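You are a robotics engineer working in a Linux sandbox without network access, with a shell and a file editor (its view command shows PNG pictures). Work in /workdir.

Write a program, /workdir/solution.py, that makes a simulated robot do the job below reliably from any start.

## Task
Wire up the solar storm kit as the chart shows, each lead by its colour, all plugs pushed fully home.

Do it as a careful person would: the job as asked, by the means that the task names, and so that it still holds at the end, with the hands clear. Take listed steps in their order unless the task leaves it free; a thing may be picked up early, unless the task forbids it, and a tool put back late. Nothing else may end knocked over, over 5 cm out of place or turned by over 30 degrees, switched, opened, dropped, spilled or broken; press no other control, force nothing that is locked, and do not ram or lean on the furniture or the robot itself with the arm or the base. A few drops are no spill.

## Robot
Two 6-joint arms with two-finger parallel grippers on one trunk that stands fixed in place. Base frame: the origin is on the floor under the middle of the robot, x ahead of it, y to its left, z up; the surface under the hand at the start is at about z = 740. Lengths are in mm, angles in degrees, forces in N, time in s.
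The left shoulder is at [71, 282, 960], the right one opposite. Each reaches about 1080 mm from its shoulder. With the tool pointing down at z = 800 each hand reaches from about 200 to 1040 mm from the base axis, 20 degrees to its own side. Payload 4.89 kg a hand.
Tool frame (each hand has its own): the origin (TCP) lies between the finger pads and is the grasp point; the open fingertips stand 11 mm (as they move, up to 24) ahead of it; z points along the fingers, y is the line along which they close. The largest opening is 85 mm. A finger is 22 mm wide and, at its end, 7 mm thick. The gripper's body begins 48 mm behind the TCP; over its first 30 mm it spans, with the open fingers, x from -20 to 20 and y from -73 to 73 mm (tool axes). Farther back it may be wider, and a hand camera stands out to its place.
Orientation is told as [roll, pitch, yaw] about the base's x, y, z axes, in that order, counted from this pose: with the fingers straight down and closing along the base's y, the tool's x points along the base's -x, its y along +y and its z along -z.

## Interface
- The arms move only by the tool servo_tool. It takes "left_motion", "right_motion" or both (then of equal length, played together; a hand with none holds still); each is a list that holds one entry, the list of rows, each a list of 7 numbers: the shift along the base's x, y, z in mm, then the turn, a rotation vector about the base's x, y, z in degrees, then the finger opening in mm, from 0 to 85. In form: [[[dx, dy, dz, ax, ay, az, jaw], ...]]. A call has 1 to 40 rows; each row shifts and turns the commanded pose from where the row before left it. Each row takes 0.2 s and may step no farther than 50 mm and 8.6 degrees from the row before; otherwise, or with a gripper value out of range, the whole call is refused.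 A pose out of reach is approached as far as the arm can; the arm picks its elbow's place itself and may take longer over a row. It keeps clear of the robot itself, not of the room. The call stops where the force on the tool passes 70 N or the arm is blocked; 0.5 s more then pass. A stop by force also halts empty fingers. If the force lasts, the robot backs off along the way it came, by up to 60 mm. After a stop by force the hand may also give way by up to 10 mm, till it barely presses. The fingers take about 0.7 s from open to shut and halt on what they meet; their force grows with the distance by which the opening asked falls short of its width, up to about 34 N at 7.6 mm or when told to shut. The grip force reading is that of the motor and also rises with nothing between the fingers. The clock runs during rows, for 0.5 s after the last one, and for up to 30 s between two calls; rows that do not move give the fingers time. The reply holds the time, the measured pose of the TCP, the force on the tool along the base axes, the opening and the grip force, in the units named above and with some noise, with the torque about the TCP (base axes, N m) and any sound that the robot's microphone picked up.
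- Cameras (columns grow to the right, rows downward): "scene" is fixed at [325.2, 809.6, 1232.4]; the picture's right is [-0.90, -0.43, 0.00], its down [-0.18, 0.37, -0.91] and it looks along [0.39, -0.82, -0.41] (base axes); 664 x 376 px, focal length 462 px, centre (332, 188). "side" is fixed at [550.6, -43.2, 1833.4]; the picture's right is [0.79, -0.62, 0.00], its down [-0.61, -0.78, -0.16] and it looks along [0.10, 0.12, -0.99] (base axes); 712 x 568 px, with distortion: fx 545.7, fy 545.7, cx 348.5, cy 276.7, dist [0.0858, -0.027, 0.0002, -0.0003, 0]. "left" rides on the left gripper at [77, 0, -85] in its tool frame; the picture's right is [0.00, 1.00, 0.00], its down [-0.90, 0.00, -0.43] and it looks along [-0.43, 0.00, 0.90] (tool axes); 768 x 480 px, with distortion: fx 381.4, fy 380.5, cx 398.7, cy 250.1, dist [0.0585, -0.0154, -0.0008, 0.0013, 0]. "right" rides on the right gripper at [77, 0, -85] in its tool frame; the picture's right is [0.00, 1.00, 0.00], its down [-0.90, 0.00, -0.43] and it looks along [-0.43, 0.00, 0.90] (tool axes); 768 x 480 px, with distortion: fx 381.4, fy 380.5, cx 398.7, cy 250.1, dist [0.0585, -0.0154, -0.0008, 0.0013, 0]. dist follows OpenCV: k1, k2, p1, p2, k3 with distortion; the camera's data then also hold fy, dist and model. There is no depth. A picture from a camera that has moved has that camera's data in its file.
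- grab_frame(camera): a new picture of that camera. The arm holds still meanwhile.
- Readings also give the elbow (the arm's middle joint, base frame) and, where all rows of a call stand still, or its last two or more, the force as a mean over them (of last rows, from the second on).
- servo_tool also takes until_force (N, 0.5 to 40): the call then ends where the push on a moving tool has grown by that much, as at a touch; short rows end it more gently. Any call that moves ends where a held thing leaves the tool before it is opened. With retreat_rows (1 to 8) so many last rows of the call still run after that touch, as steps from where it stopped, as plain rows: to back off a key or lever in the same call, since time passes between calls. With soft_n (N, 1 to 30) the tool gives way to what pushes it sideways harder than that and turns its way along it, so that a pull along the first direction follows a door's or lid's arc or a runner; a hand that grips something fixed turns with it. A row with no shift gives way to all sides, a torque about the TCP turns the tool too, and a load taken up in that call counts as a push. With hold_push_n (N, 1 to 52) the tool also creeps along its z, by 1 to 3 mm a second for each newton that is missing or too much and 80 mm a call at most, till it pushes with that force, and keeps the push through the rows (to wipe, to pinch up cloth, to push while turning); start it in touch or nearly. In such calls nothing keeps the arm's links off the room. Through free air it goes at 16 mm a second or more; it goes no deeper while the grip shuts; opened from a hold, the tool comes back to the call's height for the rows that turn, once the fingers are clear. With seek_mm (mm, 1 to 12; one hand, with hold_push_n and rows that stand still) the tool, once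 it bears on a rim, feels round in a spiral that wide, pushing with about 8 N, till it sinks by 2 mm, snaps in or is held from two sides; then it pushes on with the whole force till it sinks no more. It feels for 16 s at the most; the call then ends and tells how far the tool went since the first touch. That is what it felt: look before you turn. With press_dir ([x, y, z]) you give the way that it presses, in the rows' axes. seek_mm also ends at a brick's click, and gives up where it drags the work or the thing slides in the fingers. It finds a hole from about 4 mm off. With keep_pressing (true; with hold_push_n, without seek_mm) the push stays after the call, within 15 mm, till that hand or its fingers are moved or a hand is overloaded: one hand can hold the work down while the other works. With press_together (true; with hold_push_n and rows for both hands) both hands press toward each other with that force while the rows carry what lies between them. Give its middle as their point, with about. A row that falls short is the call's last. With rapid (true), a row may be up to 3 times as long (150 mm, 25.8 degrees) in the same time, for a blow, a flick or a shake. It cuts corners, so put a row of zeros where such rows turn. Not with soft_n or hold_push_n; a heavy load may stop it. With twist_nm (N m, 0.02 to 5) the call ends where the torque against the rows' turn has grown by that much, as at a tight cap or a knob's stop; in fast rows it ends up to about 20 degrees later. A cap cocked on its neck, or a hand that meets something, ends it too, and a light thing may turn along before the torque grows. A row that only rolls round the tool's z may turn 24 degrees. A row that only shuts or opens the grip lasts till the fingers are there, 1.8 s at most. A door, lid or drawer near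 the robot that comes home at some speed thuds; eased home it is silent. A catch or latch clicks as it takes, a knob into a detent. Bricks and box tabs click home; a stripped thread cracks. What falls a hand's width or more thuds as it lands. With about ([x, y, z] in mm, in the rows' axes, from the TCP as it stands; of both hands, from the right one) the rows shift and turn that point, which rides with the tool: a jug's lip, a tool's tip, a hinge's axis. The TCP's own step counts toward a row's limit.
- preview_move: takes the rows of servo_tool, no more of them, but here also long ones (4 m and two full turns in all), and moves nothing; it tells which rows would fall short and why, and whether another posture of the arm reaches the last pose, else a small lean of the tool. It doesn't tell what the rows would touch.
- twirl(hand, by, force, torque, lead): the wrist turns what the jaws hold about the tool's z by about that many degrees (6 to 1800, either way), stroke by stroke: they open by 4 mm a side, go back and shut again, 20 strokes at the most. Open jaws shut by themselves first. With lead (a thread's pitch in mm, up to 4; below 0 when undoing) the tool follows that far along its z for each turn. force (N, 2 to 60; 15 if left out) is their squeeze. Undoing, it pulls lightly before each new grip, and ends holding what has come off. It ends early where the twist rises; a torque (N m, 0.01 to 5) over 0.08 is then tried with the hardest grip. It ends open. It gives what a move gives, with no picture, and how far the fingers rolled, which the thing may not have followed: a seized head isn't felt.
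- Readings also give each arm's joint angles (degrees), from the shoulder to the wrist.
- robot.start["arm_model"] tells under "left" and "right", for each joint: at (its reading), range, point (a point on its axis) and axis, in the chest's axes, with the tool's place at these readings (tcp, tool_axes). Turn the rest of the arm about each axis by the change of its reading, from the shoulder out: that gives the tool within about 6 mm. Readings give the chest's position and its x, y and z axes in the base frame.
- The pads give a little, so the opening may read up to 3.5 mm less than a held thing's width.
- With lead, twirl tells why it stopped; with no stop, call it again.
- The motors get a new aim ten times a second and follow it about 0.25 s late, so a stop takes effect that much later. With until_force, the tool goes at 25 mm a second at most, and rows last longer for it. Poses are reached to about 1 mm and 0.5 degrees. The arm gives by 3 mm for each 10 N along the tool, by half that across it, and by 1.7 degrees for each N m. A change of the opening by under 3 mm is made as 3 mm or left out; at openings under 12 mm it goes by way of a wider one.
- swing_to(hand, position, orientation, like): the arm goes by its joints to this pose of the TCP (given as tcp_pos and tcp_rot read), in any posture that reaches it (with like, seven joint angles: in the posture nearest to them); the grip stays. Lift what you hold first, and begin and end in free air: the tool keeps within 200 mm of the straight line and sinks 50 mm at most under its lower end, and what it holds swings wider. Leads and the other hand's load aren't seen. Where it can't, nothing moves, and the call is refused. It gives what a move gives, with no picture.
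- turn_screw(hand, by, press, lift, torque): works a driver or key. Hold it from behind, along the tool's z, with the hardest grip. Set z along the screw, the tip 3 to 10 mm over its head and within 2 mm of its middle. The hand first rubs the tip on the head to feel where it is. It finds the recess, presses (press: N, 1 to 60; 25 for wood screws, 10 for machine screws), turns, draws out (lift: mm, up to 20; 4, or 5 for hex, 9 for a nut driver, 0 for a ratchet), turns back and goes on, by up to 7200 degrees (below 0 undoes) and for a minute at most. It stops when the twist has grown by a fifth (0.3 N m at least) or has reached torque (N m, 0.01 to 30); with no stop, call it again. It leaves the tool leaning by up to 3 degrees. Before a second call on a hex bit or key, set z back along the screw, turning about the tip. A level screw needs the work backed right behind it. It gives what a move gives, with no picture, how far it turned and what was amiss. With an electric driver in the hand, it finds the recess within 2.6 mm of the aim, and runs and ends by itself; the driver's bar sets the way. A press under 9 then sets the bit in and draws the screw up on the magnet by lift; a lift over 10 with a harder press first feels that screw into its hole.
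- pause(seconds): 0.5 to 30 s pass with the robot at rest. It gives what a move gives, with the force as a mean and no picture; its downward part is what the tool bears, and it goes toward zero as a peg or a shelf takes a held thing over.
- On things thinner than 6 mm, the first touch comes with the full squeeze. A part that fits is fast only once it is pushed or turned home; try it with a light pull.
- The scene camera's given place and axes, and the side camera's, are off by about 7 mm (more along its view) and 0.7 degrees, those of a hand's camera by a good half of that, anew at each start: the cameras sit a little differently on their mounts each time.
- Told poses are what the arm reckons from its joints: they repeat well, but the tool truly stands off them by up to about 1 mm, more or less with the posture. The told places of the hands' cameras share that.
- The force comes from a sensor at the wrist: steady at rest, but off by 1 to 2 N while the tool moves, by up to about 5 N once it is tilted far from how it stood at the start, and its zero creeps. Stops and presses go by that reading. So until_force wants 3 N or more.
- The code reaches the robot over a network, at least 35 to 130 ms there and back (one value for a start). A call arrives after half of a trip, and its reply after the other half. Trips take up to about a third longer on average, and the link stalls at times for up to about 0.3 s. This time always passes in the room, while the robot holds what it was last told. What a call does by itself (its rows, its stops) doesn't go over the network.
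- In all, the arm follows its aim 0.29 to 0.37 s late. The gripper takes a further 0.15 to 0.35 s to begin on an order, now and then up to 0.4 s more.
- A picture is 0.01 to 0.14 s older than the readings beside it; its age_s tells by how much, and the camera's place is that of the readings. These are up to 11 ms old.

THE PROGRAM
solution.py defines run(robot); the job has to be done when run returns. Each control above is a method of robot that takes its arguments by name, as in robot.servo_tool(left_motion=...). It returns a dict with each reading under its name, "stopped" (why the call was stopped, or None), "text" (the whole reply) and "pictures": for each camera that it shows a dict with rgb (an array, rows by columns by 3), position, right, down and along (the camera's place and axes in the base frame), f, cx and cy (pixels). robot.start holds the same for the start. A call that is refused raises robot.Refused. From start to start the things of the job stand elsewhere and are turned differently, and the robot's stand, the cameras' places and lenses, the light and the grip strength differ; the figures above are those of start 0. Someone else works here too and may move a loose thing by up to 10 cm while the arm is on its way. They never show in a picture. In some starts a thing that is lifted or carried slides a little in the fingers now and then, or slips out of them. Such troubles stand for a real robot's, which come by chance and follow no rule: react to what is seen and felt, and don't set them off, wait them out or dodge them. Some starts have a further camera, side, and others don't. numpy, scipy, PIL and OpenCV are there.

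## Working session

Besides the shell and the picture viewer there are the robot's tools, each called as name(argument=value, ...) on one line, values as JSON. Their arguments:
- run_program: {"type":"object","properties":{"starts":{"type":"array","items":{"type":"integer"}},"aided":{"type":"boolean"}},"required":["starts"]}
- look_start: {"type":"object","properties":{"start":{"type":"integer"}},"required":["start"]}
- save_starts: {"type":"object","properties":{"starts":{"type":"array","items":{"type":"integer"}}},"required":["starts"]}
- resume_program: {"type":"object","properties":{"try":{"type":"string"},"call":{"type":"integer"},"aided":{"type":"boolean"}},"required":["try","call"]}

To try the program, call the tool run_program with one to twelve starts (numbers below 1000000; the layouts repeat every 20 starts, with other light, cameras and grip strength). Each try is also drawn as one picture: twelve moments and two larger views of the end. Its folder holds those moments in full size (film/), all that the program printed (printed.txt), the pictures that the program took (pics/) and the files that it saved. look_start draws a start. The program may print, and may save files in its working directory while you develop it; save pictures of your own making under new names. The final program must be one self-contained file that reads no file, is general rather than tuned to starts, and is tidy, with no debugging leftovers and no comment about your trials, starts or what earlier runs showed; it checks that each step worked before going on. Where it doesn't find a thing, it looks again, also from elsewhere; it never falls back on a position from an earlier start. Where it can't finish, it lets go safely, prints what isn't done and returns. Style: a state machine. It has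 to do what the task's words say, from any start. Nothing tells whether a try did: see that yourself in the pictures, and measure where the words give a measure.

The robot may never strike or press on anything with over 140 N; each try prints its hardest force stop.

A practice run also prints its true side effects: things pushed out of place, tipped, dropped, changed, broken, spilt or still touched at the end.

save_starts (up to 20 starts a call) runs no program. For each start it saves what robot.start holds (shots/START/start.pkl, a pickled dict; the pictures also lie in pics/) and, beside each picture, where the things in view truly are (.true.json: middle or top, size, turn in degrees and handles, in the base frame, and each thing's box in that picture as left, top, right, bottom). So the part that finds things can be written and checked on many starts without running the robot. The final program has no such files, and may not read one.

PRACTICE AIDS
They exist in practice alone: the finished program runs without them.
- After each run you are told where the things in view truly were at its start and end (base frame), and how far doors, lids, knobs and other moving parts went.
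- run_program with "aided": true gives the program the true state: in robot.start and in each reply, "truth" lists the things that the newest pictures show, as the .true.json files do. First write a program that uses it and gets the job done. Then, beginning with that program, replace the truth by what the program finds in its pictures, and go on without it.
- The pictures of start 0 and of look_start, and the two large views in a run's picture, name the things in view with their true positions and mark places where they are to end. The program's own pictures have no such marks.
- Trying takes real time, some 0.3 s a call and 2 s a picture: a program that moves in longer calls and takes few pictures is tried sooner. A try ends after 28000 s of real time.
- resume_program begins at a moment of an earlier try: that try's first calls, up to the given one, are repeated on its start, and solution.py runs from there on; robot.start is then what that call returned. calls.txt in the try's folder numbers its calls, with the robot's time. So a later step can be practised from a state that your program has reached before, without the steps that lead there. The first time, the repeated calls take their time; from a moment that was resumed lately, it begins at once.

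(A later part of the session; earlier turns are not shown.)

```bash
cd /workdir && cat src/42_leads.py
```

```text
# ---------------------------------------------------------------- plugs and cables in a picture

@dataclass
class Plug:
    pos: np.ndarray
    yaw: float
    match: float = 1.0
    socket: int = None  # the socket that it sits in

    def at(self, along):
        return self.pos + along * ahead(self.yaw)


def plug_probes(margin):
    """Points in a plug's own axes: on its top, on its tail, `margin` outside its edges, beyond its pin."""
    top = np.array([[a, b, PLUG_HALF[2]] for a in np.linspace(-12.5, 12.5, 7) for b in (-4.8, 0, 4.8)])
    tail = np.array([[a, 0.0, 1.5] for a in (-19, -22, -25, -29, -33, -37)])
    rim = []
    for axis, count in enumerate((7, 5, 3)):
        for t, *sides in itertools.product(np.linspace(-0.9, 0.9, count), (-1, 1), (-1, 1)):
            rim.append(np.insert(np.delete(PLUG_HALF + margin, axis) * sides, axis, t * PLUG_HALF[axis]))
    rim += [[a, side * (4.5 + margin), 0.0] for a in (-21, -25) for side in (-1, 1)]
    beyond = np.array([[a, b, 0.0] for a in (29, 34) for b in (-4, 0, 4)])
    return top, tail, np.array(rim), beyond


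def hidden_by_plug(points, eye, margin):
    """Which points (in a plug's axes) lie on a line from the eye through its body or tail."""
    rays = points - eye
    hidden = np.zeros(len(points), bool)
    for middle, half in (([0, 0, 0], PLUG_HALF), ([-26, 0, 0], np.array([12.0, 3.5, 3.5]))):
        cuts = (np.array([-half - 0.7 * margin, half + 0.7 * margin]) + middle - eye)[:, None] / (rays + 1e-9)
        hidden |= cuts.min(0).max(1) < cuts.max(0).min(1)
    return hidden


def fit_plug(view, body, cable, guess, yaws, shifts, margin):
    """The best match of a level plug among the guess's turns and shifts, in a body's and a cable's colour scores."""
    top, tail, rim, beyond = plug_probes(margin)
    places, yaws = guess.pos + shifts, guess.yaw + np.asarray(yaws, float)
    matches = []
    for yaw in yaws:
        axes = turn(yaw=yaw)
        around = rim[~hidden_by_plug(rim, (view.pos - guess.pos) @ axes, margin)]
        on_top, on_tail, beside, in_front = (
            view.sample(image, places[:, None] + probes @ axes.T).mean(1)
            for image, probes in ((body, top), (cable, tail), (body, around), (cable, beyond)))
        matches.append(on_top * (0.5 + 0.5 * on_tail) - beside - 0.3 * in_front)
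    matches = np.array(matches)
    turned, shifted = np.unravel_index(matches.argmax(), matches.shape)
    weights = np.clip(matches - matches.max() + 0.04, 0, None)
    weights *= np.outer(abs(yaws - yaws[turned]) < 10, gap(places, places[shifted]) < 5)
    weights /= weights.sum()
    return Plug(weights.sum(0) @ places, wrap(weights.sum(1) @ yaws), matches.max())


def square(reach, step):
    ticks = np.arange(-reach, reach + step / 2, step)
    return grid(np.zeros(3), [1, 0, 0], [0, 1, 0], ticks, ticks).reshape(-1, 3)


def resample(line, step):
    run = np.r_[0, np.cumsum(abs(np.diff(line)))]
    return np.interp(np.arange(0, run[-1] + 1e-6, step), run, line)


def crossings(lines, other):
    """For each pair of segments of a line (or each of several) and another: +1 or -1 by how they cross, else 0."""
    along, across = np.diff(lines)[..., None], np.diff(other)
    offset = other[:-1] - lines[..., :-1, None]
    slant = (along.conj() * across).imag + 1e-9
    here, there = (offset.conj() * across).imag / slant, (offset.conj() * along).imag / slant
    return np.sign(slant) * (here >= 0) * (here < 1) * (there >= 0) * (there < 1)


@dataclass
class Lead:
    """A lead as seen: its two plugs, the cable from the first to the second, and where others lie over it."""
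    colour: str
    plugs: list
    path: np.ndarray  # a place x + iy for each mm
    underpasses: list  # for each: the upper lead's colour, the place, and +1 or -1 by the way they cross

    def whole(self):
        return all(plug.match > 0 for plug in self.plugs)

    def outline(self):
        """The lead from pin to pin."""
        first, last = ([flat(plug.at(PLUG_HALF[0] + 4))] if plug.socket is None else [] for plug in self.plugs)
        return resample(np.r_[first, self.path, last], 3.0)

    def under(self):
        """The colours that it would take along if lifted; passing under a lead and out again doesn't count."""
        net = Counter()
        for colour, _, sign in self.underpasses:
            net[colour] += sign
        return {colour for colour in net if net[colour]}

    def runs_rightward(self):
        """Whether the first plug belongs on the left if the loop is to stay untwisted."""
        line = self.outline()
        area = (line.conj() * np.roll(line, -1)).imag.sum() / 2
        return area + 30 * (line[0] - line[-1]).imag > 0


class Sight:
    """What one picture shows of the leads, mapped onto the plane of the table."""

    CELL = 2.0

    def __init__(self, view, sockets):
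        self.view, self.sockets = view, sockets
        self.face_x = sockets[:, 0].mean()
        scores = colour_scores(view, self.face_x)
        self.scores = {colour: np.ascontiguousarray(scores[..., k]) for k, colour in enumerate(COLOURS)}
        ends = np.clip(view.pos[1] + np.array([-520, 520]), *(sockets[3, 1] + np.array(TABLE_ENDS)))
        self.points = grid([self.face_x, 0, CABLE_Z], [-1, 0, 0], [0, 1, 0],
                           np.arange(0, TABLE_DEPTH + 110, self.CELL), np.arange(*ends, self.CELL))
        self.depth = self.face_x - self.points[..., 0]
        self.unseen = (view.sample(np.zeros_like(scores[..., 0]), self.points, 1.0) > 0) | (self.depth < 8)
        self.overhang = self.depth > TABLE_DEPTH - 7
        self.maps = {colour: self.colour_map(colour) for colour in COLOURS}

    def tones(self, points):
        """Warmth, coolness and lightness where a 2-D grid of points falls."""
        red, green, blue = np.moveaxis(np.log(self.view.sample(self.view.rgb, points) + 8), -1, 0)
        return np.stack([red - green, 0.7 * (blue - green), 0.5 * (red + green)], -1)

    def colour_map(self, colour):
        """A colour's scores by cell. Against the floor, only what looks just like the lead on the table counts."""
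        scores = self.view.sample(self.scores[colour], self.points) * ~self.unseen
        sure = (scores > 0.9) & (self.depth > 30) & ~self.overhang
        if not sure.any():
            return scores * ~self.overhang
        tones = cv2.GaussianBlur(self.tones(self.points), (0, 0), 0.6)
        unlike = np.linalg.norm(tones - np.median(tones[sure], axis=0), axis=-1)
        return scores * np.where(self.overhang, ramp(unlike, 0.5, 0.25), 1)

    def body_scores(self, colour):
        """In a glare, a yellow plug's top is white."""
        return np.clip(self.scores[colour] + self.scores["white"] * (colour == "yellow"), 0, 1)

    def read(self, cells, places):
        """A map's values at places x + iy."""
        offset = (np.asarray(places) - flat(self.points[0, 0])) / self.CELL
        values = ndimage.map_coordinates(cells, [-offset.real.ravel(), offset.imag.ravel()], order=1, mode="nearest")
        return values.reshape(offset.shape)

    def behind(self, point):
        """The place on the map that a point hides from the camera."""
        ray = point - self.view.pos
        return flat(point + ray * (CABLE_Z - point[2]) / ray[2])

    def tail(self, plug):
        """Where on the map a plug's cable begins, and the way it runs."""
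        start = self.behind(plug.at(-PLUG_TAIL))
        return start, unit_way(start - self.behind(plug.pos))

    def refit(self, colour, plug):
        """A plug found anew from close by, near where it was thought to be."""
        body, cable = self.body_scores(colour), self.scores[colour]
        plug = fit_plug(self.view, body, cable, plug, np.arange(-24, 25, 6), square(16, 2), 3.0)
        return fit_plug(self.view, body, cable, plug, np.arange(-6, 6.1, 1.5), square(3, 0.5), 1.0)

    def plug_in(self, colour, socket):
        """The plug of a colour that sticks in a socket, home or not; None if there is none."""
        home = Plug(self.sockets[socket] - [PLUG_HALF[0], 0, 0], 0.0)
        shifts = grid(np.zeros(3), [1, 0, 0], [0, 1, 0], np.arange(-12, 4.1, 0.5), np.arange(-2, 2.1, 0.5))
        plug = fit_plug(self.view, self.scores[colour], self.scores[colour], home, [0], shifts.reshape(-1, 3), 1.0)
        return Plug(plug.pos, 0.0, plug.match, socket) if plug.match > 0.35 else None

    def cable_near(self, colour, point, yaw):
        """The middle of the cable that runs along yaw within 15 mm beside a point; None if there is none."""
        offsets = np.arange(-15, 15.1, 0.5)
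        strip = grid(point, ahead(yaw), ahead(yaw + 90), np.arange(-3, 3.1), offsets)
        labels, count = ndimage.label(self.view.sample(self.scores[colour], strip).mean(0) > 0.4)
        middles = [offsets[labels == k].mean() for k in range(1, count + 1)]
        return point + min(middles, key=abs) * ahead(yaw + 90) if middles else None

    def loose_plugs(self, colour):
        """The plugs of a colour that lie on the table, the best match first."""
        body, cable = self.body_scores(colour), self.scores[colour]
        points = self.points + (PLUG_Z + PLUG_HALF[2] - CABLE_Z) * UP
        thick = cv2.GaussianBlur(self.view.sample(body, points), (0, 0), 4.5 / self.CELL) * ~self.unseen
        thick *= (self.depth > 11) & (self.depth < TABLE_DEPTH - 14)
        thick *= cv2.dilate(self.maps[colour], np.ones((15, 15))) > 0.5
        peaks = np.argwhere((thick == ndimage.maximum_filter(thick, 13)) & (thick > 0.5))
        found = []
        for row, column in sorted(peaks, key=lambda peak: -thick[tuple(peak)])[:6]:
            plug = Plug(points[row, column] - PLUG_HALF[2] * UP, 0.0)
            plug = fit_plug(self.view, body, cable, plug, np.arange(0, 360, 15), square(9, 3), 4.0)
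            found.append(fit_plug(self.view, body, cable, plug, np.arange(-9, 10, 3), square(3, 1), 2.0))
        plugs = []
        for plug in sorted(found, key=lambda p: -p.match):
            if plug.match > 0.57 and all(gap(plug.pos, other.pos) > 18 for other in plugs):
                plugs.append(plug)
        return plugs

    def follow(self, colour, plug, goals=()):
        """The way of a cable from a plug, to the tail of one of the goals if it gets there, else as far as it shows.

        Many ways are grown step by step; each gains on the cable's colour and loses on bare table and in bends.
        """
        step, bends = 6.0, np.array([0, 5, -5, 11, -11, 19, -19, 30, -30])
        hidden = np.maximum(np.max([m for c, m in self.maps.items() if c != colour], axis=0), self.unseen)
        gains = np.maximum(self.maps[colour], np.maximum(0.42 * hidden, 0.3 * self.overhang))
        gains = cv2.GaussianBlur(gains.astype(np.float32), (0, 0), 1.0) - 0.45
        start, way = self.tail(plug)
        places, ways, totals = np.array([start]), np.array([way]), np.zeros(1)
        history, best = [], (0.0, 0, 0)
        while len(history) * step < 1.18 * CABLE_LENGTH:
            parents = np.repeat(np.arange(len(places)), len(bends))
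            ways = np.outer(ways, np.exp(1j * np.radians(bends))).ravel()
            places = places[parents] + step * ways
            totals = np.add.outer(totals, -0.5 * (bends / 30) ** 2).ravel() + self.read(gains, places)
            order = np.argsort(-totals)
            bins = np.round(places / 2.5) + np.round(heading(ways) / 12) / 64
            kept = order[np.sort(np.unique(bins[order], return_index=True)[1])[:250]]
            places, ways, totals = places[kept], ways[kept], totals[kept]
            history.append((places, parents[kept]))
            worth = totals + sum(10 * ramp(abs(places - end), 9, 4) * ((ways / back).real < -0.6)
                                 for end, back in map(self.tail, goals))
            best = max(best, (worth.max(), len(history), worth.argmax()))
        path, index = [], best[2]
        for places, parents in history[:best[1]][::-1]:
            path.append(places[index])
            index = parents[index]
        return resample(np.array([start] + path[::-1]), 1.0)

    def lead(self, colour, seated):
        """A lead from plug to plug, or None. If the second plug isn't made out, its match is 0."""
        plugs = (seated + self.loose_plugs(colour))[:2]
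        if not plugs:
            return None
        path = self.follow(colour, plugs[0], plugs[1:])
        if len(plugs) == 2 and abs(path[-1] - self.tail(plugs[1])[0]) > 9:
            rest = self.follow(colour, plugs[1])
            if len(path) + len(rest) < CABLE_LENGTH + 70 or plugs[1].socket is not None:
                path = resample(np.r_[path, rest[::-1]], 1.0)
            else:
                plugs.pop()
        if len(plugs) == 1:
            if self.face_x - path[-1].real > TABLE_DEPTH - 16:  # the rest hangs over the edge
                path = np.r_[path, path[-1] - np.arange(1, CABLE_LENGTH + 40 - len(path))]
            if len(path) < 100:
                return None
            guess = Plug(lying(path[-14], PLUG_Z), heading(path[-1] - path[-36]), 0.0)
            plug = fit_plug(self.view, self.body_scores(colour), self.scores[colour], guess, np.arange(-30, 31, 6), square(12, 2), 2.0)
            plugs.append(plug if plug.match > 0.57 and self.face_x - plug.pos[0] < TABLE_DEPTH - 14 else guess)
            path = path[:-40]
        return Lead(colour, plugs, path, [])

    def lies_on_top(self, line, other, place):
        """Whether a line shows its own colour where it crosses another, rather than the other's."""
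        def tone(places):
            return np.median(self.tones(lying(places)[None])[0], axis=0)

        def tone_nearby(own, foreign):
            distance = abs(own - place) + 200 * (abs(own[:, None] - foreign).min(1) < 7)
            return tone(own[np.argsort(distance)[:10]])

        both = np.r_[resample(line, 0.5), resample(other, 0.5)]
        seen = tone(both[abs(both - place) < 2.5])
        misses = [np.linalg.norm((seen - tone_nearby(*pair)) * [1, 1, 0.4]) for pair in ((line, other), (other, line))]
        return misses[0] < misses[1]

    def leads(self, seated):
        """All leads that show, with their underpasses, given each colour's seated plugs."""
        leads = [lead for lead in (self.lead(colour, seated[colour]) for colour in COLOURS) if lead is not None]
        for one, two in itertools.combinations(leads, 2):
            line, other = one.outline(), two.outline()
            signs = crossings(line, other)
            for k, j in np.argwhere(signs):
                pieces = np.linspace(line[k], line[k + 1], 7)[:, None], np.linspace(other[j], other[j + 1], 7)
                place = pieces[0][abs(pieces[0] - pieces[1]).min(1).argmin(), 0]
                upper, lower = (one, two) if self.lies_on_top(line, other, place) else (two, one)
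                lower.underpasses.append((upper.colour, place, signs[k, j]))
        return {lead.colour: lead for lead in leads}
```

```bash
cd /workdir && cat src/45_plan.py src/50_arm.py
```

```text
# ---------------------------------------------------------------- what to do with a lead

GRIP_PITCH = -18.0
GRIP = np.array([-12.0, 0.0, 21.7])  # the TCP from the middle of a held plug, in the plug's axes
CABLE_GRIP_Z = TABLE_Z + 24.9
MAX_YAW = 130.0
TAUT = 338.0  # from this distance on, one plug drags the other
GRIPPER = np.array([[x * a, y * b, z] for x, y, z in ((11, 20, 24), (20, 73, -48), (40, 73, -78)) for a in (-1, 1)
                    for b in (-1, 1)] + [[110, -55, -80], [110, 55, -80]], float)  # its corners, in tool axes


@dataclass
class Slide:
    """A pull on a cable: the grip's place and yaw at the start and at the end."""
    start: np.ndarray
    start_yaw: float
    end: np.ndarray
    end_yaw: float


def loop_height(depth):
    """How high a plugged lead's loop hangs over the table, this far before the devices."""
    return np.clip(SOCKET_HEIGHT - 0.3 * (depth - 40), 10, SOCKET_HEIGHT)


def would_cover(sockets, lead):
    """Whether a loop between two sockets would come down on a lead."""
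    span = gap(*sockets)
    depth, aside = ((sockets.mean(0) - lead.outline())[:, :2] / [250 - 0.4 * span, span / 2 + 18]).T
    return bool((depth ** 2 + aside ** 4 < 1).any())


def trail(nodes, runs, grip, ends, loose):
    """Where the nodes of a lead come to lie as the one with the index grip is drawn to each of the ends."""
    slack = np.where(loose.all(), 0.8, 0.86) * abs(runs - runs[grip])
    reach = np.maximum(abs(nodes - nodes[grip]), np.minimum(slack, TAUT - 20))
    places = np.tile(nodes, (len(ends), 1))
    for share in np.linspace(0, 1, 13)[1:]:
        hand = nodes[grip] + share * (ends[:, None] - nodes[grip])
        places = hand + (places - hand) * np.minimum(1, reach / (abs(places - hand) + 1e-6))
    if loose.all():  # the stiff cable keeps its plugs apart as it swings round
        before, after = nodes[[0, -1]], places[:, [0, -1]]
        swing = np.angle((after.mean(1) - ends) / (before.mean() - nodes[grip]))
        lack = 0.9 * (before[0] - before[1]) * np.exp(0.8j * swing) - (after[:, 0] - after[:, 1])
        places += np.outer(lack * ramp(abs(after - before).mean(1), 5, 60), (runs[grip] - runs) / np.ptp(runs))
    return places


class Planner:
    """Weighs plugging one end of a lead against drawing the lead to a better place first.

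    Places are complex numbers x + iy. The lead's first plug goes to the left one of its sockets, unless
    the ends are crossed. A cost of 1 is about the trouble of one more pull.
    `leeway` is by how much the fingers may crowd other leads.
    """

    PLUG_HAND = flat(GRIPPER @ tool_axes(pitch=GRIP_PITCH).T + GRIP)
    CABLE_HAND = flat(GRIPPER @ tool_axes().T)

    def __init__(self, sight, lead, wiring, seated, refused, leeway):
        self.sight, self.lead, self.refused, self.leeway = sight, lead, np.array(refused, complex), leeway
        self.seats = flat(sight.sockets[list(wiring[lead.colour])]) - PLUG_HALF[0]
        self.loose = np.array([plug.socket is None for plug in lead.plugs])
        self.yaws = np.array([plug.yaw for plug in lead.plugs])
        steps = np.linspace(0, len(lead.path) - 1, len(lead.path) // 20 + 2).astype(int)
        self.nodes = flat(np.vstack([lead.plugs[0].pos, lead.path[steps], lead.plugs[1].pos]))
        self.runs = np.r_[-PLUG_TAIL, steps, steps[-1] + PLUG_TAIL]
        others = {colour: pair for colour, pair in wiring.items() if colour != lead.colour}
        lying = {colour: self.lying_mask(colour) for colour, pair in others.items() if not seated.issuperset(pair)}
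        hanging = {colour: self.hanging_mask(colour, seated.intersection(pair))
                   for colour, pair in others.items() if not seated.isdisjoint(pair)}
        self.to_lying, self.to_hanging = self.distances(lying.values()), self.distances(hanging.values())
        self.to_upper = self.distances(mask for masks in (lying, hanging) for c, mask in masks.items() if c in lead.under)
        self.tangling = 2.0 if lead.under & lying.keys() else 1.3 * bool(lead.under)
        self.crossing = 0.2 + 2 * ramp(abs(self.seats[0] - self.seats[1]), 170, 260)

    def lying_mask(self, colour):
        """Another lead's cells, without the glints on this lead's plugs."""
        mask = (self.sight.maps[colour] > 0.5).astype(np.uint8)
        for plug in self.lead.plugs:
            ends = [tuple(int(v) for v in self.sight.cell_behind(plug.at(a) + 3 * UP)[::-1]) for a in (-PLUG_TAIL, 20)]
            cv2.line(mask, *ends, 0, 10)
        return mask > 0

    def hanging_mask(self, colour, sockets):
        """The cells beneath a plugged lead."""
        sight = self.sight
        points = sight.points + (TABLE_Z + loop_height(sight.depth) - CABLE_Z)[..., None] * UP
        mask = (sight.view.sample(sight.scores[colour], points) > 0.5) & (sight.depth > 55) & ~sight.unseen
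        for socket in sockets:
            mask |= (sight.depth <= 55) & (abs(points[..., 1] - sight.sockets[socket, 1]) < 6)
        return mask

    def distances(self, masks):
        """A function that tells how far places are from the masks' cells; specks don't count."""
        taken = np.zeros(self.sight.depth.shape, bool)
        for mask in masks:
            labels, _ = ndimage.label(mask, np.ones((3, 3)))
            taken |= mask & (np.bincount(labels.ravel())[labels] > 10)
        field = np.minimum(cv2.distanceTransform((~taken).astype(np.uint8), cv2.DIST_L2, 5), 200) * self.sight.CELL
        return lambda places: field[self.sight.cell(places)] + self.leeway

    def room(self, places, yaws, hand):
        """How far a hand at these places and yaws keeps from the devices, the wall and its wrist's stop."""
        corners = places[..., None] + np.exp(1j * np.radians(yaws))[..., None] * hand
        wall = self.sight.sockets[3, 1] + TABLE_ENDS[0]
        return np.minimum.reduce([self.sight.face_x - 3 - corners.real.max(-1), corners.imag.min(-1) - wall,
                                  MAX_YAW - abs(yaws)])

    def margin(self, places, yaws):
        """How much room there is to spare for gripping plugs that lie so."""
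        way = np.exp(1j * np.radians(yaws))
        return np.minimum.reduce([self.to_lying(places - 4 * way) - 19, self.to_hanging(places - 10 * way) - 28,
                                  self.room(places, wrap(yaws), self.PLUG_HAND),
                                  places.real - (self.sight.face_x - TABLE_DEPTH + 16)])

    def refusals(self, places):
        return (abs(places[..., None] - self.refused) < 16).sum(-1)

    def plugging_costs(self, shapes, yaws, doubt):
        """For each shape (a row of nodes) and its plugs' yaws: the cost of bringing either end to either seat next."""
        plugs = shapes[:, [0, -1]]
        costs = np.full((len(shapes), 2, 2), np.inf)
        for end in np.flatnonzero(self.loose):
            plug, other = plugs[:, end], plugs[:, 1 - end]
            cable = shapes[:, abs(self.runs - self.runs[[0, -1]][end]) > 70]
            margin = np.minimum.reduce([self.margin(plug, yaws[:, end]), abs(plug - other) - 42,
                                        abs(cable - plug[:, None]).min(1, initial=99) - 23])
            gripping = 3 * ramp(margin, doubt, 0) + self.refusals(plug) + 0.3 * ramp(abs(wrap(yaws[:, end])), 50, MAX_YAW)
            costs[:, end, end] = gripping
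            for seat in range(2 * self.loose.all()):
                costs[:, end, seat] = (gripping + self.crossing * (seat != end)
                                       + self.aftermath(end, self.seats[seat], other, yaws[:, 1 - end], doubt))
        return costs

    def aftermath(self, end, seat, places, yaws, doubt):
        """The cost of how the other plug, now at places and yaws, will lie once this end is in a seat."""
        away = places - seat
        way, dragged, stretch = away / abs(away), np.maximum(abs(away) - TAUT, 0), ramp(abs(away), 190, TAUT)
        left_at = places - dragged * way
        margin = self.margin(left_at, yaws + 0.75 * stretch * wrap(heading(away) - yaws))
        tail = left_at[:, None] - way[:, None] * np.arange(30, 110, 15)
        aside = away.imag * (1 if end else -1)
        return (ramp(margin, doubt + 6 * stretch + 0.2 * dragged, 0) + dragged / 300 + abs(away) / 3000
                + ramp(aside, 70, 40) + 2 * self.crossing * ramp(aside, 30, 0)
                + 0.5 * stretch * ramp(self.to_hanging(tail).min(1), 16, 8))

    def best_plug(self):
        """The cost, the end and the seat to plug as the lead lies; the cost is infinite if neither end can be gripped."""
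        costs = self.plugging_costs(self.nodes[None], self.yaws[None], 2.0)[0]
        unseen = np.array([plug.match == 0 for plug in self.lead.plugs])
        costs += unseen.any() + self.tangling
        costs[unseen | (self.margin(self.nodes[[0, -1]], self.yaws) < 0)] = np.inf
        return costs.min(), *divmod(int(costs.argmin()), 2)

    def handles(self):
        """The nodes where the cable can be gripped, each with the cable's heading there."""
        for k in range(2, len(self.nodes) - 2):
            place, from_ends = self.nodes[k], abs(self.runs[[0, -1]] - self.runs[k])
            beside = abs(self.nodes - place)[abs(self.runs - self.runs[k]) > 50].min(initial=99)
            if (self.sight.maps[self.lead.colour][self.sight.cell(place)] > 0.4 and beside > 28
                    and 25 < self.sight.face_x - place.real < TABLE_DEPTH - 14 and (from_ends[~self.loose] > 210).all()
                    and self.to_lying(place) > 21 and self.to_hanging(place) > 28):
                yield k, heading(self.nodes[k + 1] - self.nodes[k - 1])

    def slides(self, k, cable_yaw):
        """The cost and the best of the pulls that begin at node k."""
        face_x, start, before = self.sight.face_x, self.nodes[k], self.nodes[[0, -1]]
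        pulls = np.outer(np.arange(35, 300, 20), np.exp(1j * np.radians(np.arange(0, 360, 10)))).ravel()
        ends = start + pulls
        shapes = trail(self.nodes, self.runs, k, ends, self.loose)
        plugs = shapes[:, [0, -1]]
        moved, depth = abs(plugs - before), face_x - plugs.real
        turned = ramp(moved, 5, 60) * heading((plugs - ends[:, None]) / (before - start))
        twist = np.clip(turned[:, self.loose].mean(1), -55, 55)
        start_yaw = wrap(2 * cable_yaw + twist) / 2 - twist / 2
        shares = np.linspace(0, 1, 25)
        wake = before[:, None] + (plugs - before)[..., None] * shares[6:]
        askew = abs(heading(pulls / (start - before[self.loose].mean())))
        on_table = (depth < 252 - 0.1 * abs(pulls)[:, None]) | (depth < face_x - before.real + 1)
        allowed = ((moved[:, self.loose].max(1) > 25) & (moved[:, ~self.loose] < 1).all(1) & (askew < 85)
                   & on_table.all(1) & (depth.mean(1) < 230) & (ends.real > 280) & (ends.real < face_x - 70)
                   & (ends.imag < self.sight.sockets[3, 1] + TABLE_ENDS[1] - 60)
                   & (self.to_hanging(start + np.outer(pulls, shares)).min(1) > 26)
                   & (self.room(np.full_like(ends, start), start_yaw, self.CABLE_HAND) > 0)
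                   & (self.room(ends, start_yaw + twist, self.CABLE_HAND) > 0))
        to_loops = np.where(abs(shapes - self.nodes) > 10, self.to_hanging(shapes), 99)
        covered = np.maximum(self.tangling * ramp(self.to_upper(shapes).min(1), 28, 6), ramp(to_loops.min(1), 28, 6))
        snagging = ((self.to_lying(wake).min(2) < 9) & (moved > 20)).any(1)
        costs = (self.plugging_costs(shapes, self.yaws + turned, 14.0).min((1, 2)) + covered + 0.5 * snagging
                 + abs(pulls) / 1000 + 0.5 * ramp(abs(pulls), 160, 300) + 0.3 * ramp(askew, 40, 85) + self.refusals(start)
                 + 0.6 * ramp(abs(self.runs[k] - self.runs.mean()), 30, 200) * self.loose.all())
        costs[~allowed] = np.inf
        best = costs.argmin()
        return costs[best], Slide(np.array([start.real, start.imag, CABLE_Z]), start_yaw[best],
                                  np.array([ends[best].real, ends[best].imag, CABLE_Z]), start_yaw[best] + twist[best])

    def best_slide(self):
        return min((self.slides(*handle) for handle in self.handles()), key=lambda s: s[0], default=(np.inf, None))


# ---------------------------------------------------------------- arms

class Arm:
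    """One arm with its hand camera. `pos`, `axes` and `jaw` are what it was last told."""

    CAMERA = np.array([77.0, 0.0, -85.0])
    TRAVEL_Z = 880.0

    def __init__(self, robot, side, sounds):
        self.robot, self.side, self.sounds = robot, side, sounds
        self.reply = robot.start
        self.pos, self.axes = self.measured()
        self.jaw = 85.0
        self.mount = np.zeros(6)

    def read(self, name):
        return np.array(self.reply[f"{self.side}_{name}"], float)

    def measured(self):
        return self.read("tcp_pos"), tool_axes(*self.read("tcp_rot"))

    def listen(self, reply):
        for line in reply["text"].splitlines():
            if line.startswith("heard"):
                self.sounds.extend(re.findall("snap|pop", line))
        return reply

    def servo(self, rows, **options):
        """Plays the rows; True if they ran to their end."""
        for first in range(0, len(rows), 40):
            motion = {f"{self.side}_motion": [rows[first:first + 40]]}
            self.reply = self.listen(self.robot.servo_tool(**motion, **options))
            if self.reply["stopped"]:
                break
        if self.reply["stopped"] or "hold_push_n" in options:
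            self.pos, self.axes = self.measured()
        return not self.reply["stopped"]

    def travel(self, poses, jaw=None, step=45.0, rest=0, **options):
        """Goes in straight lines through the poses (place, axes); True if nothing stopped it."""
        self.jaw = self.jaw if jaw is None else float(jaw)
        rows = []
        for pos, axes in poses:
            shift = np.asarray(pos, float) - self.pos
            spin = Rotation.from_matrix(axes @ self.axes.T).as_rotvec(degrees=True)
            count = int(np.ceil(max(np.linalg.norm(shift) / step, np.linalg.norm(spin) / 8.0) - 1e-6))
            rows += [[*(shift / count).tolist(), *(spin / count).tolist(), self.jaw] for _ in range(count)]
            self.pos, self.axes = np.array(pos, float), axes
        return self.servo(rows + [[0.0] * 6 + [self.jaw]] * max(rest, not rows), **options)

    def move(self, pos, **options):
        return self.travel([(pos, self.axes)], **options)

    def fly(self, pos, axes, jaw=None):
        """Goes to a pose by way of a height that clears the leads; True if it has come to rest there."""
        def above(place):
            return np.r_[place[:2], max(place[2], self.TRAVEL_Z)]

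        def arrived():
            place, turned = self.measured()
            return np.linalg.norm(place - pos) < 2.5 and Rotation.from_matrix(turned @ axes.T).magnitude() < 0.03

        ran = self.travel([(above(self.pos), self.axes), (above(pos), axes), (pos, axes)], jaw, rest=1)
        if ran and not arrived():
            self.travel([], rest=2)
            self.pos, self.axes = self.measured()
            self.travel([(pos, axes)], rest=1)
        return arrived()

    def grip(self, jaw):
        """Sets the fingers and tells their opening."""
        self.travel([], jaw)
        return float(self.read("opening"))

    def lower(self, pos):
        """Comes down till it touches something; tells how far above pos it stays."""
        self.move(pos, step=5, until_force=5)
        return self.measured()[0][2] - pos[2]

    def look(self):
        return View(self.listen(self.robot.grab_frame(camera=self.side))["pictures"][self.side], self.mount)

    def look_from(self, camera, axes):
        self.fly(camera - axes @ self.CAMERA, axes, 85)
        return self.look()
```

```bash
cd /workdir && cat src/60_job.py
```

```text
# ---------------------------------------------------------------- the job

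class State(Enum):
    FIND_KIT = auto()
    READ_CHART = auto()
    MEASURE = auto()
    SURVEY = auto()
    CHOOSE = auto()
    PLAN = auto()
    SLIDE = auto()
    PICK = auto()
    CARRY = auto()
    INSERT = auto()
    LAY_DOWN = auto()
    RELEASE = auto()
    INSPECT = auto()
    FINISH = auto()


class Job:
    """The state machine: each state has a method of its name, which returns the next state."""

    # From where the sockets are measured: the camera's place from the controller's foot, then roll, pitch and yaw.
    SOCKET_VIEWS = {"left": [([-190, 330, 120], (0, -38, -18)), ([-175, 190, 160], (0, -22, 20)),
                             ([-200, 110, 95], (0, -48, -15)), ([-190, -20, 130], (10, -35, 10))],
                    "right": [([-190, -490, 120], (0, -38, 18)), ([-175, -350, 160], (0, -22, -20)),
                              ([-200, -260, 95], (0, -48, 15)), ([-190, -110, 130], (-10, -35, -8))]}
    # From where a lead is sought: the camera's place from the foot of the devices' faces, and the pitch.
    LEAD_VIEWS = [([-320, 0, 370], -6), ([-240, 90, 400], 5), ([-360, -110, 340], -14),
                  ([-320, 320, 400], -4), ([-320, -320, 400], -4)]
    HOVER = 45.0
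    DROOP = 1.2  # of a held plug's pin
    PUSH_N = 24.0
    MAX_SETBACKS = 14  # for one lead

    def __init__(self, robot):
        self.sounds = []
        self.arms = {side: Arm(robot, side, self.sounds) for side in ("left", "right")}
        self.arm = None
        self.controller = self.wiring = self.sockets = None
        self.seated = set()  # sockets whose plug was seen to be home
        self.inspected = False
        self.leads = {}  # by colour, as last seen
        self.whereabouts = {}  # by colour, the y to look at
        self.postponed = set()  # colours that nothing could be done with just now
        self.setbacks = Counter()
        self.refused = {colour: [] for colour in COLOURS}  # places where a grip came to nothing
        self.colour = self.plug = self.socket = self.pull = None  # the work in hand
        self.held = None  # the TCP from the middle of the held plug, in the plug's axes

    # ------------------------------------------------------------ helpers

    def park(self, arm):
        aside = 480 if arm.side == "left" else -540
        arm.fly(self.controller + [-260, aside, 260], tool_axes(), 85)

    def use(self, side):
        """Makes one arm the working one, with the other out of its way."""
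        if self.arm is not self.arms[side]:
            self.park(self.arms["right" if side == "left" else "left"])
            self.arm = self.arms[side]
        return self.arm

    def use_for(self, sockets):
        return self.use("left" if self.sockets[list(sockets), 1].mean() > self.controller[1] - 20 else "right")

    def colour_of(self, socket):
        return next(colour for colour, pair in self.wiring.items() if socket in pair)

    def unfinished(self):
        return [colour for colour in COLOURS if not (self.wiring and self.seated.issuperset(self.wiring[colour]))]

    def home(self, socket):
        """The middle of a plug that is home in a socket."""
        return self.sockets[socket] - [PLUG_HALF[0], 0, 0]

    def is_home(self, plug):
        return plug.pos[0] > self.home(plug.socket)[0] - 3.5

    def setback(self, place=None):
        self.setbacks[self.colour] += 1
        if place is not None:
            self.refused[self.colour].append(flat(place))
        return State.CHOOSE

    def postpone(self):
        self.postponed.add(self.colour)
        self.setbacks[self.colour] += 2
        return State.CHOOSE

    def overlook(self, y, offset, pitch):
        """Looks down on the table and notes the leads that show; returns the sight and those leads."""
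        y = np.clip(y + offset[1] - self.controller[1], *((-260, 400) if self.arm.side == "left" else (-460, 220)))
        sight = Sight(self.arm.look_from(self.controller + [offset[0], y, offset[2]], tool_axes(pitch=pitch)), self.sockets)
        found = {}
        for colour in self.unfinished():
            left, right = self.wiring[colour]
            lead = sight.lead(colour, [Plug(self.home(k), 0.0, 1.0, k) for k in (left, right) if k in self.seated])
            if lead is not None:
                if right in self.seated or not (left in self.seated or lead.runs_rightward()):
                    lead.reverse()
                found[colour] = lead
                if lead.whole() or colour not in self.leads:
                    self.leads[colour], self.whereabouts[colour] = lead, lead.outline()[:, 1].mean()
        return sight, found

    def seek_lead(self):
        """The sight of the lead in hand and the lead, if need be from several places; None if it is nowhere."""
        target = self.sockets[list(self.wiring[self.colour]), 1].mean()
        best, first = None, self.setbacks[self.colour] // 3 % 3
        for count, (offset, pitch) in enumerate(self.LEAD_VIEWS[first:] + self.LEAD_VIEWS[:first], 1):
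            y = best[1].outline()[:, 1].mean() if best else self.whereabouts.get(self.colour, target)
            sight, found = self.overlook(0.75 * y + 0.25 * target, offset, pitch)
            if self.colour in found and (best is None or found[self.colour].whole()):
                best = sight, found[self.colour]
            if best and (best[1].whole() or count >= 3):
                break
        return best

    def order_cost(self, order):
        """How many pulls it would take to wire the leads in this order."""
        cost = 0.3 * self.setbacks[order[0]] - 3 * len(self.seated.intersection(self.wiring[order[0]]))
        cost -= 0.5 * (order[0] == self.colour)
        for place, colour in enumerate(order):
            lead = self.leads.get(colour)
            if lead is not None:
                cost += 1.5 * any(other in lead.under for other in order[place + 1:])
                loops = sum(would_cover(self.sockets[list(self.wiring[other])], lead) for other in order[:place])
                way = abs(lead.outline()[:, 1].mean() - self.sockets[list(self.wiring[colour]), 1].mean())
                cost += 0.4 * loops + (0.5 + way / 250) * (loops > 0)
        return cost

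    def pin_depth(self):
        """How far the held plug's pin is in its socket, going by the hand's place."""
        pos, axes = self.arm.measured()
        middle = pos - axes @ tool_axes(pitch=GRIP_PITCH).T @ self.held
        return middle[0] - self.home(self.socket)[0] + PIN_LENGTH

    def holding(self):
        return 11.3 < self.arm.read("opening") < 14.8

    def push(self, force):
        """Pushes the held plug straight on; True if it snapped in."""
        self.arm.move(self.arm.pos + [PIN_LENGTH - self.pin_depth() + force / 3 + 7, 0, 0], step=1.25, until_force=force)
        return "snap" in self.sounds

    def feel(self, reach):
        """Feels for the hole with the held plug's pin; True if the plug snapped in."""
        self.arm.servo([[0.0] * 7] * 5, hold_push_n=self.PUSH_N + 2, seek_mm=reach, press_dir=[1, 0, 0])
        return "snap" in self.sounds

    def rock(self, pitches):
        """Pushes a plug that sticks askew at several pitches about its pin; True if it snapped in."""
        arm = self.arm
        for pitch in pitches:
            pivot = self.sockets[self.socket] + [2, 0, 0]
            axes = tool_axes(pitch=GRIP_PITCH + pitch)
            arm.travel([(pivot + axes @ arm.axes.T @ (arm.pos - pivot), axes)], rest=1)
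            if self.push(self.PUSH_N + 8):
                return True
        return False

    def look_at_sockets(self, sockets):
        """The plug that sticks in each of these neighbouring sockets, or None."""
        self.arm.fly(self.sockets[sockets].mean(0) + [-42, 0, 72], tool_axes(pitch=GRIP_PITCH), 26)
        sight = Sight(self.arm.look(), self.sockets)
        return {socket: sight.plug_in(self.colour_of(socket), socket) for socket in sockets}

    def press_again(self, plug):
        self.colour, self.plug, self.socket = self.colour_of(plug.socket), plug, plug.socket
        self.seated.discard(plug.socket)
        self.setbacks[self.colour] += 1
        return State.PICK if self.setbacks[self.colour] < self.MAX_SETBACKS else State.CHOOSE

    # ------------------------------------------------------------ states

    def find_kit(self):
        for side, place, pitch in (("left", [560, 200, 1050], -20), ("right", [520, -100, 1050], -20),
                                   ("left", [470, 300, 1100], -30), ("right", [470, -250, 1100], -30)):
            self.arms[side].fly(place, tool_axes(pitch=pitch), 85)
            self.controller = find_controller(self.arms[side].look())
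            if self.controller is not None:
                return State.READ_CHART
        print("The kit's controller was not found.")
        return State.FINISH

    def read_chart(self):
        for side, offset in (("left", [-120, -20, 350]), ("left", [-100, -110, 340]),
                             ("right", [-130, -150, 370]), ("right", [-100, -60, 330])):
            self.use(side).fly(self.controller + offset, tool_axes(pitch=-58), 85)
            self.wiring = read_chart(self.arm.look(), self.controller)
            if self.wiring is not None:
                return State.MEASURE
        print("The chart could not be read.")
        return State.FINISH

    def measure(self):
        guess = self.controller + np.c_[np.zeros(10), SOCKET_SPACING, np.full(10, SOCKET_HEIGHT)]
        views = [(side, self.use(side).look_from(self.controller + offset, tool_axes(*angles)))
                 for side, stations in self.SOCKET_VIEWS.items() for offset, angles in stations]
        self.sockets, mounts, counts = measure_sockets(views, guess)
        for offset, angles in (([-170, 40, 70], (0, -40, -12)), ([-150, -40, 110], (0, -28, 12))):
            missing = np.flatnonzero(counts < 2)
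            for socket in missing:
                arm = self.use_for([socket])
                views.append((arm.side, arm.look_from(guess[socket] + offset, tool_axes(*angles))))
            if len(missing):
                self.sockets, mounts, counts = measure_sockets(views, guess)
        if not counts.all():
            print("Sockets not found:", ", ".join(SOCKETS[k] for k in np.flatnonzero(counts == 0)))
            return State.FINISH
        for side, arm in self.arms.items():
            arm.mount = mounts[side]
        return State.SURVEY

    def survey(self):
        for side, aside in (("right", -250), ("left", 120)):
            self.use(side)
            self.overlook(self.controller[1] + aside, *self.LEAD_VIEWS[0])
        return State.CHOOSE

    def choose(self):
        if "pop" in self.sounds:
            return State.INSPECT
        colours = [colour for colour in self.unfinished() if self.setbacks[colour] < self.MAX_SETBACKS]
        if not colours:
            return State.FINISH if self.inspected else State.INSPECT
        if self.postponed.issuperset(colours):
            self.postponed.clear()
        orders = [order for order in itertools.permutations(colours) if order[0] not in self.postponed]
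        self.colour = min(orders, key=self.order_cost)[0]
        return State.PLAN

    def plan(self):
        self.use_for(self.wiring[self.colour])
        found = self.seek_lead()
        if found is None:
            return self.postpone()
        sight, lead = found
        setbacks = self.setbacks[self.colour]
        planner = Planner(sight, lead, self.wiring, self.seated, self.refused[self.colour], max(setbacks - 4, 0))
        (plug_cost, end, seat), (slide_cost, self.pull) = planner.best_plug(), planner.best_slide()
        self.inspected = False
        if plug_cost < slide_cost + 0.6 + 0.3 * setbacks:
            self.plug, self.socket = lead.plugs[end], self.wiring[self.colour][seat]
            return State.PICK
        if np.isfinite(slide_cost):
            return State.SLIDE
        return self.postpone()

    def slide(self):
        arm, pull = self.arm, self.pull
        up = (CABLE_GRIP_Z - CABLE_Z) * UP
        if not arm.fly(pull.start + up + self.HOVER * UP, tool_axes(yaw=pull.start_yaw), 26):
            return self.setback(pull.start)
        start = Sight(arm.look(), self.sockets).cable_near(self.colour, pull.start, pull.start_yaw)
        if start is None:
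            return self.setback(pull.start)
        arm.move(start + up + 25 * UP)
        if arm.lower(start + up) > 3.5 or not 0.15 < arm.grip(0) < 6:
            arm.grip(26)
            return self.setback(pull.start)
        axes, lift = tool_axes(yaw=pull.end_yaw), 14 * UP
        if arm.travel([(arm.pos + lift, arm.axes), (pull.end + up + lift, axes)], step=20):
            arm.lower(pull.end + up + UP)
        arm.grip(26)
        self.whereabouts[self.colour] += 0.6 * (pull.end[1] - self.whereabouts[self.colour])
        self.setbacks[self.colour] += 1
        return State.CHOOSE if "pop" in self.sounds or self.setbacks[self.colour] >= self.MAX_SETBACKS else State.PLAN

    def pick(self):
        def pose(plug, height=0.0):
            return plug.pos + turn(yaw=plug.yaw) @ GRIP + height * UP, tool_axes(pitch=GRIP_PITCH, yaw=plug.yaw)

        arm, plug = self.arm, self.plug
        if not arm.fly(*pose(plug, self.HOVER), 22):
            return self.setback(plug.pos)
        if plug.socket is None:
            plug = Sight(arm.look(), self.sockets).refit(self.colour, plug)
            if plug.match < 0.5:
                return self.setback(self.plug.pos)
            self.plug = plug
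        arm.travel([pose(plug, 28)])
        short = arm.lower(pose(plug)[0])
        if short < 3.5:
            arm.grip(0)
        if not self.holding():
            arm.grip(22)
            return self.setback(plug.pos)
        self.held = GRIP + short * UP * (short > 1.2)
        if plug.socket is not None:
            return State.INSERT
        arm.move(arm.pos - 5 * UP, step=2.5)  # pressed to the table, a plug that lay aslant comes level
        return State.CARRY

    def carry(self):
        arm = self.arm
        lifted = arm.pos + 85 * UP
        clear = np.r_[min(lifted[0], self.home(self.socket)[0] - 100), lifted[1:]]
        seat, axes = self.home(self.socket) + self.held + self.DROOP * UP, tool_axes(pitch=GRIP_PITCH)
        poses = [(lifted, arm.axes)] + [(clear, arm.axes)] * int(abs(self.plug.yaw) > 25)
        poses += [(seat + [-80, 0, 45], axes), (seat + [-32, 0, 12], axes), (seat + [-18, 0, 0], axes)]
        arrived = arm.travel(poses, step=30)
        if not self.holding():
            arm.grip(26)
            return self.setback()
        return State.INSERT if arrived else State.LAY_DOWN

    def insert(self):
        self.sounds[:] = [sound for sound in self.sounds if sound != "snap"]
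        if self.push(self.PUSH_N) or self.pin_depth() > PIN_LENGTH - 1.5:
            return State.RELEASE
        height = self.arm.pos[2]
        if self.holding() and self.pin_depth() < 2.5 and (self.feel(4) or self.pin_depth() < 2.5 and self.feel(8)):
            return State.RELEASE
        if not self.holding():
            return State.RELEASE
        if self.pin_depth() < 2.5:
            return State.LAY_DOWN
        self.rock((0, 6, -6) if self.arm.pos[2] < height - 1.5 else (0, -6, -12, 5))
        return State.RELEASE

    def lay_down(self):
        arm, plug = self.arm, self.plug
        if plug.socket is not None:
            plug = Plug(np.r_[self.home(plug.socket)[:2] - [100, 0], PLUG_Z], 0.0)
        spot, axes = plug.pos + turn(yaw=plug.yaw) @ self.held, tool_axes(pitch=GRIP_PITCH, yaw=plug.yaw)
        back = np.r_[min(arm.pos[0], self.home(self.socket)[0] - 45), arm.pos[1:]]
        arm.travel([(back, arm.axes), (back + [-60, 0, 45], arm.axes), (spot + 85 * UP, axes), (spot + 28 * UP, axes)], step=30)
        arm.lower(spot)
        arm.grip(24)
        return self.setback(plug.pos)

    def release(self):
        self.arm.grip(26)
        self.arm.move(self.arm.pos + [-16, 0, 50], step=25)
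        plug = Sight(self.arm.look(), self.sockets).plug_in(self.colour, self.socket)
        if plug is None:
            return self.setback()
        if not self.is_home(plug) or ("snap" not in self.sounds and self.plug.socket is None):
            return self.press_again(plug)
        self.postponed.clear()
        self.seated.add(self.socket)
        return State.CHOOSE

    def inspect(self):
        self.sounds.clear()
        waiting = sorted(self.seated, reverse=self.arm.side == "right")
        while waiting:
            group = [socket for socket in waiting if gap(self.sockets[socket], self.sockets[waiting[0]]) < 145]
            waiting = waiting[len(group):]
            self.use_for(group)
            for socket, plug in self.look_at_sockets(group).items():
                if plug is None:
                    self.seated.discard(socket)
                    self.leads.pop(self.colour_of(socket), None)
                    self.setbacks[self.colour_of(socket)] += 1
                elif not self.is_home(plug):
                    return self.press_again(plug)
        self.inspected = True
        return State.CHOOSE

    def finish(self):
        if self.arm is not None:
            if self.arm.jaw == 0:
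                self.arm.lower(np.r_[self.arm.pos[:2], PLUG_Z + GRIP[2]])
                self.arm.grip(26)
            self.park(self.arm)
        for colour in self.unfinished():
            print(f"Not done: the {colour} lead is not plugged in at both ends.")


def run(robot):
    job, state = Job(robot), State.FIND_KIT
    while state is not State.FINISH:
        try:
            state = getattr(job, state.name.lower())()
        except robot.Refused as refusal:
            print(f"Stopped in {state.name}: {refusal}")
            state = State.FINISH
    job.finish()
```

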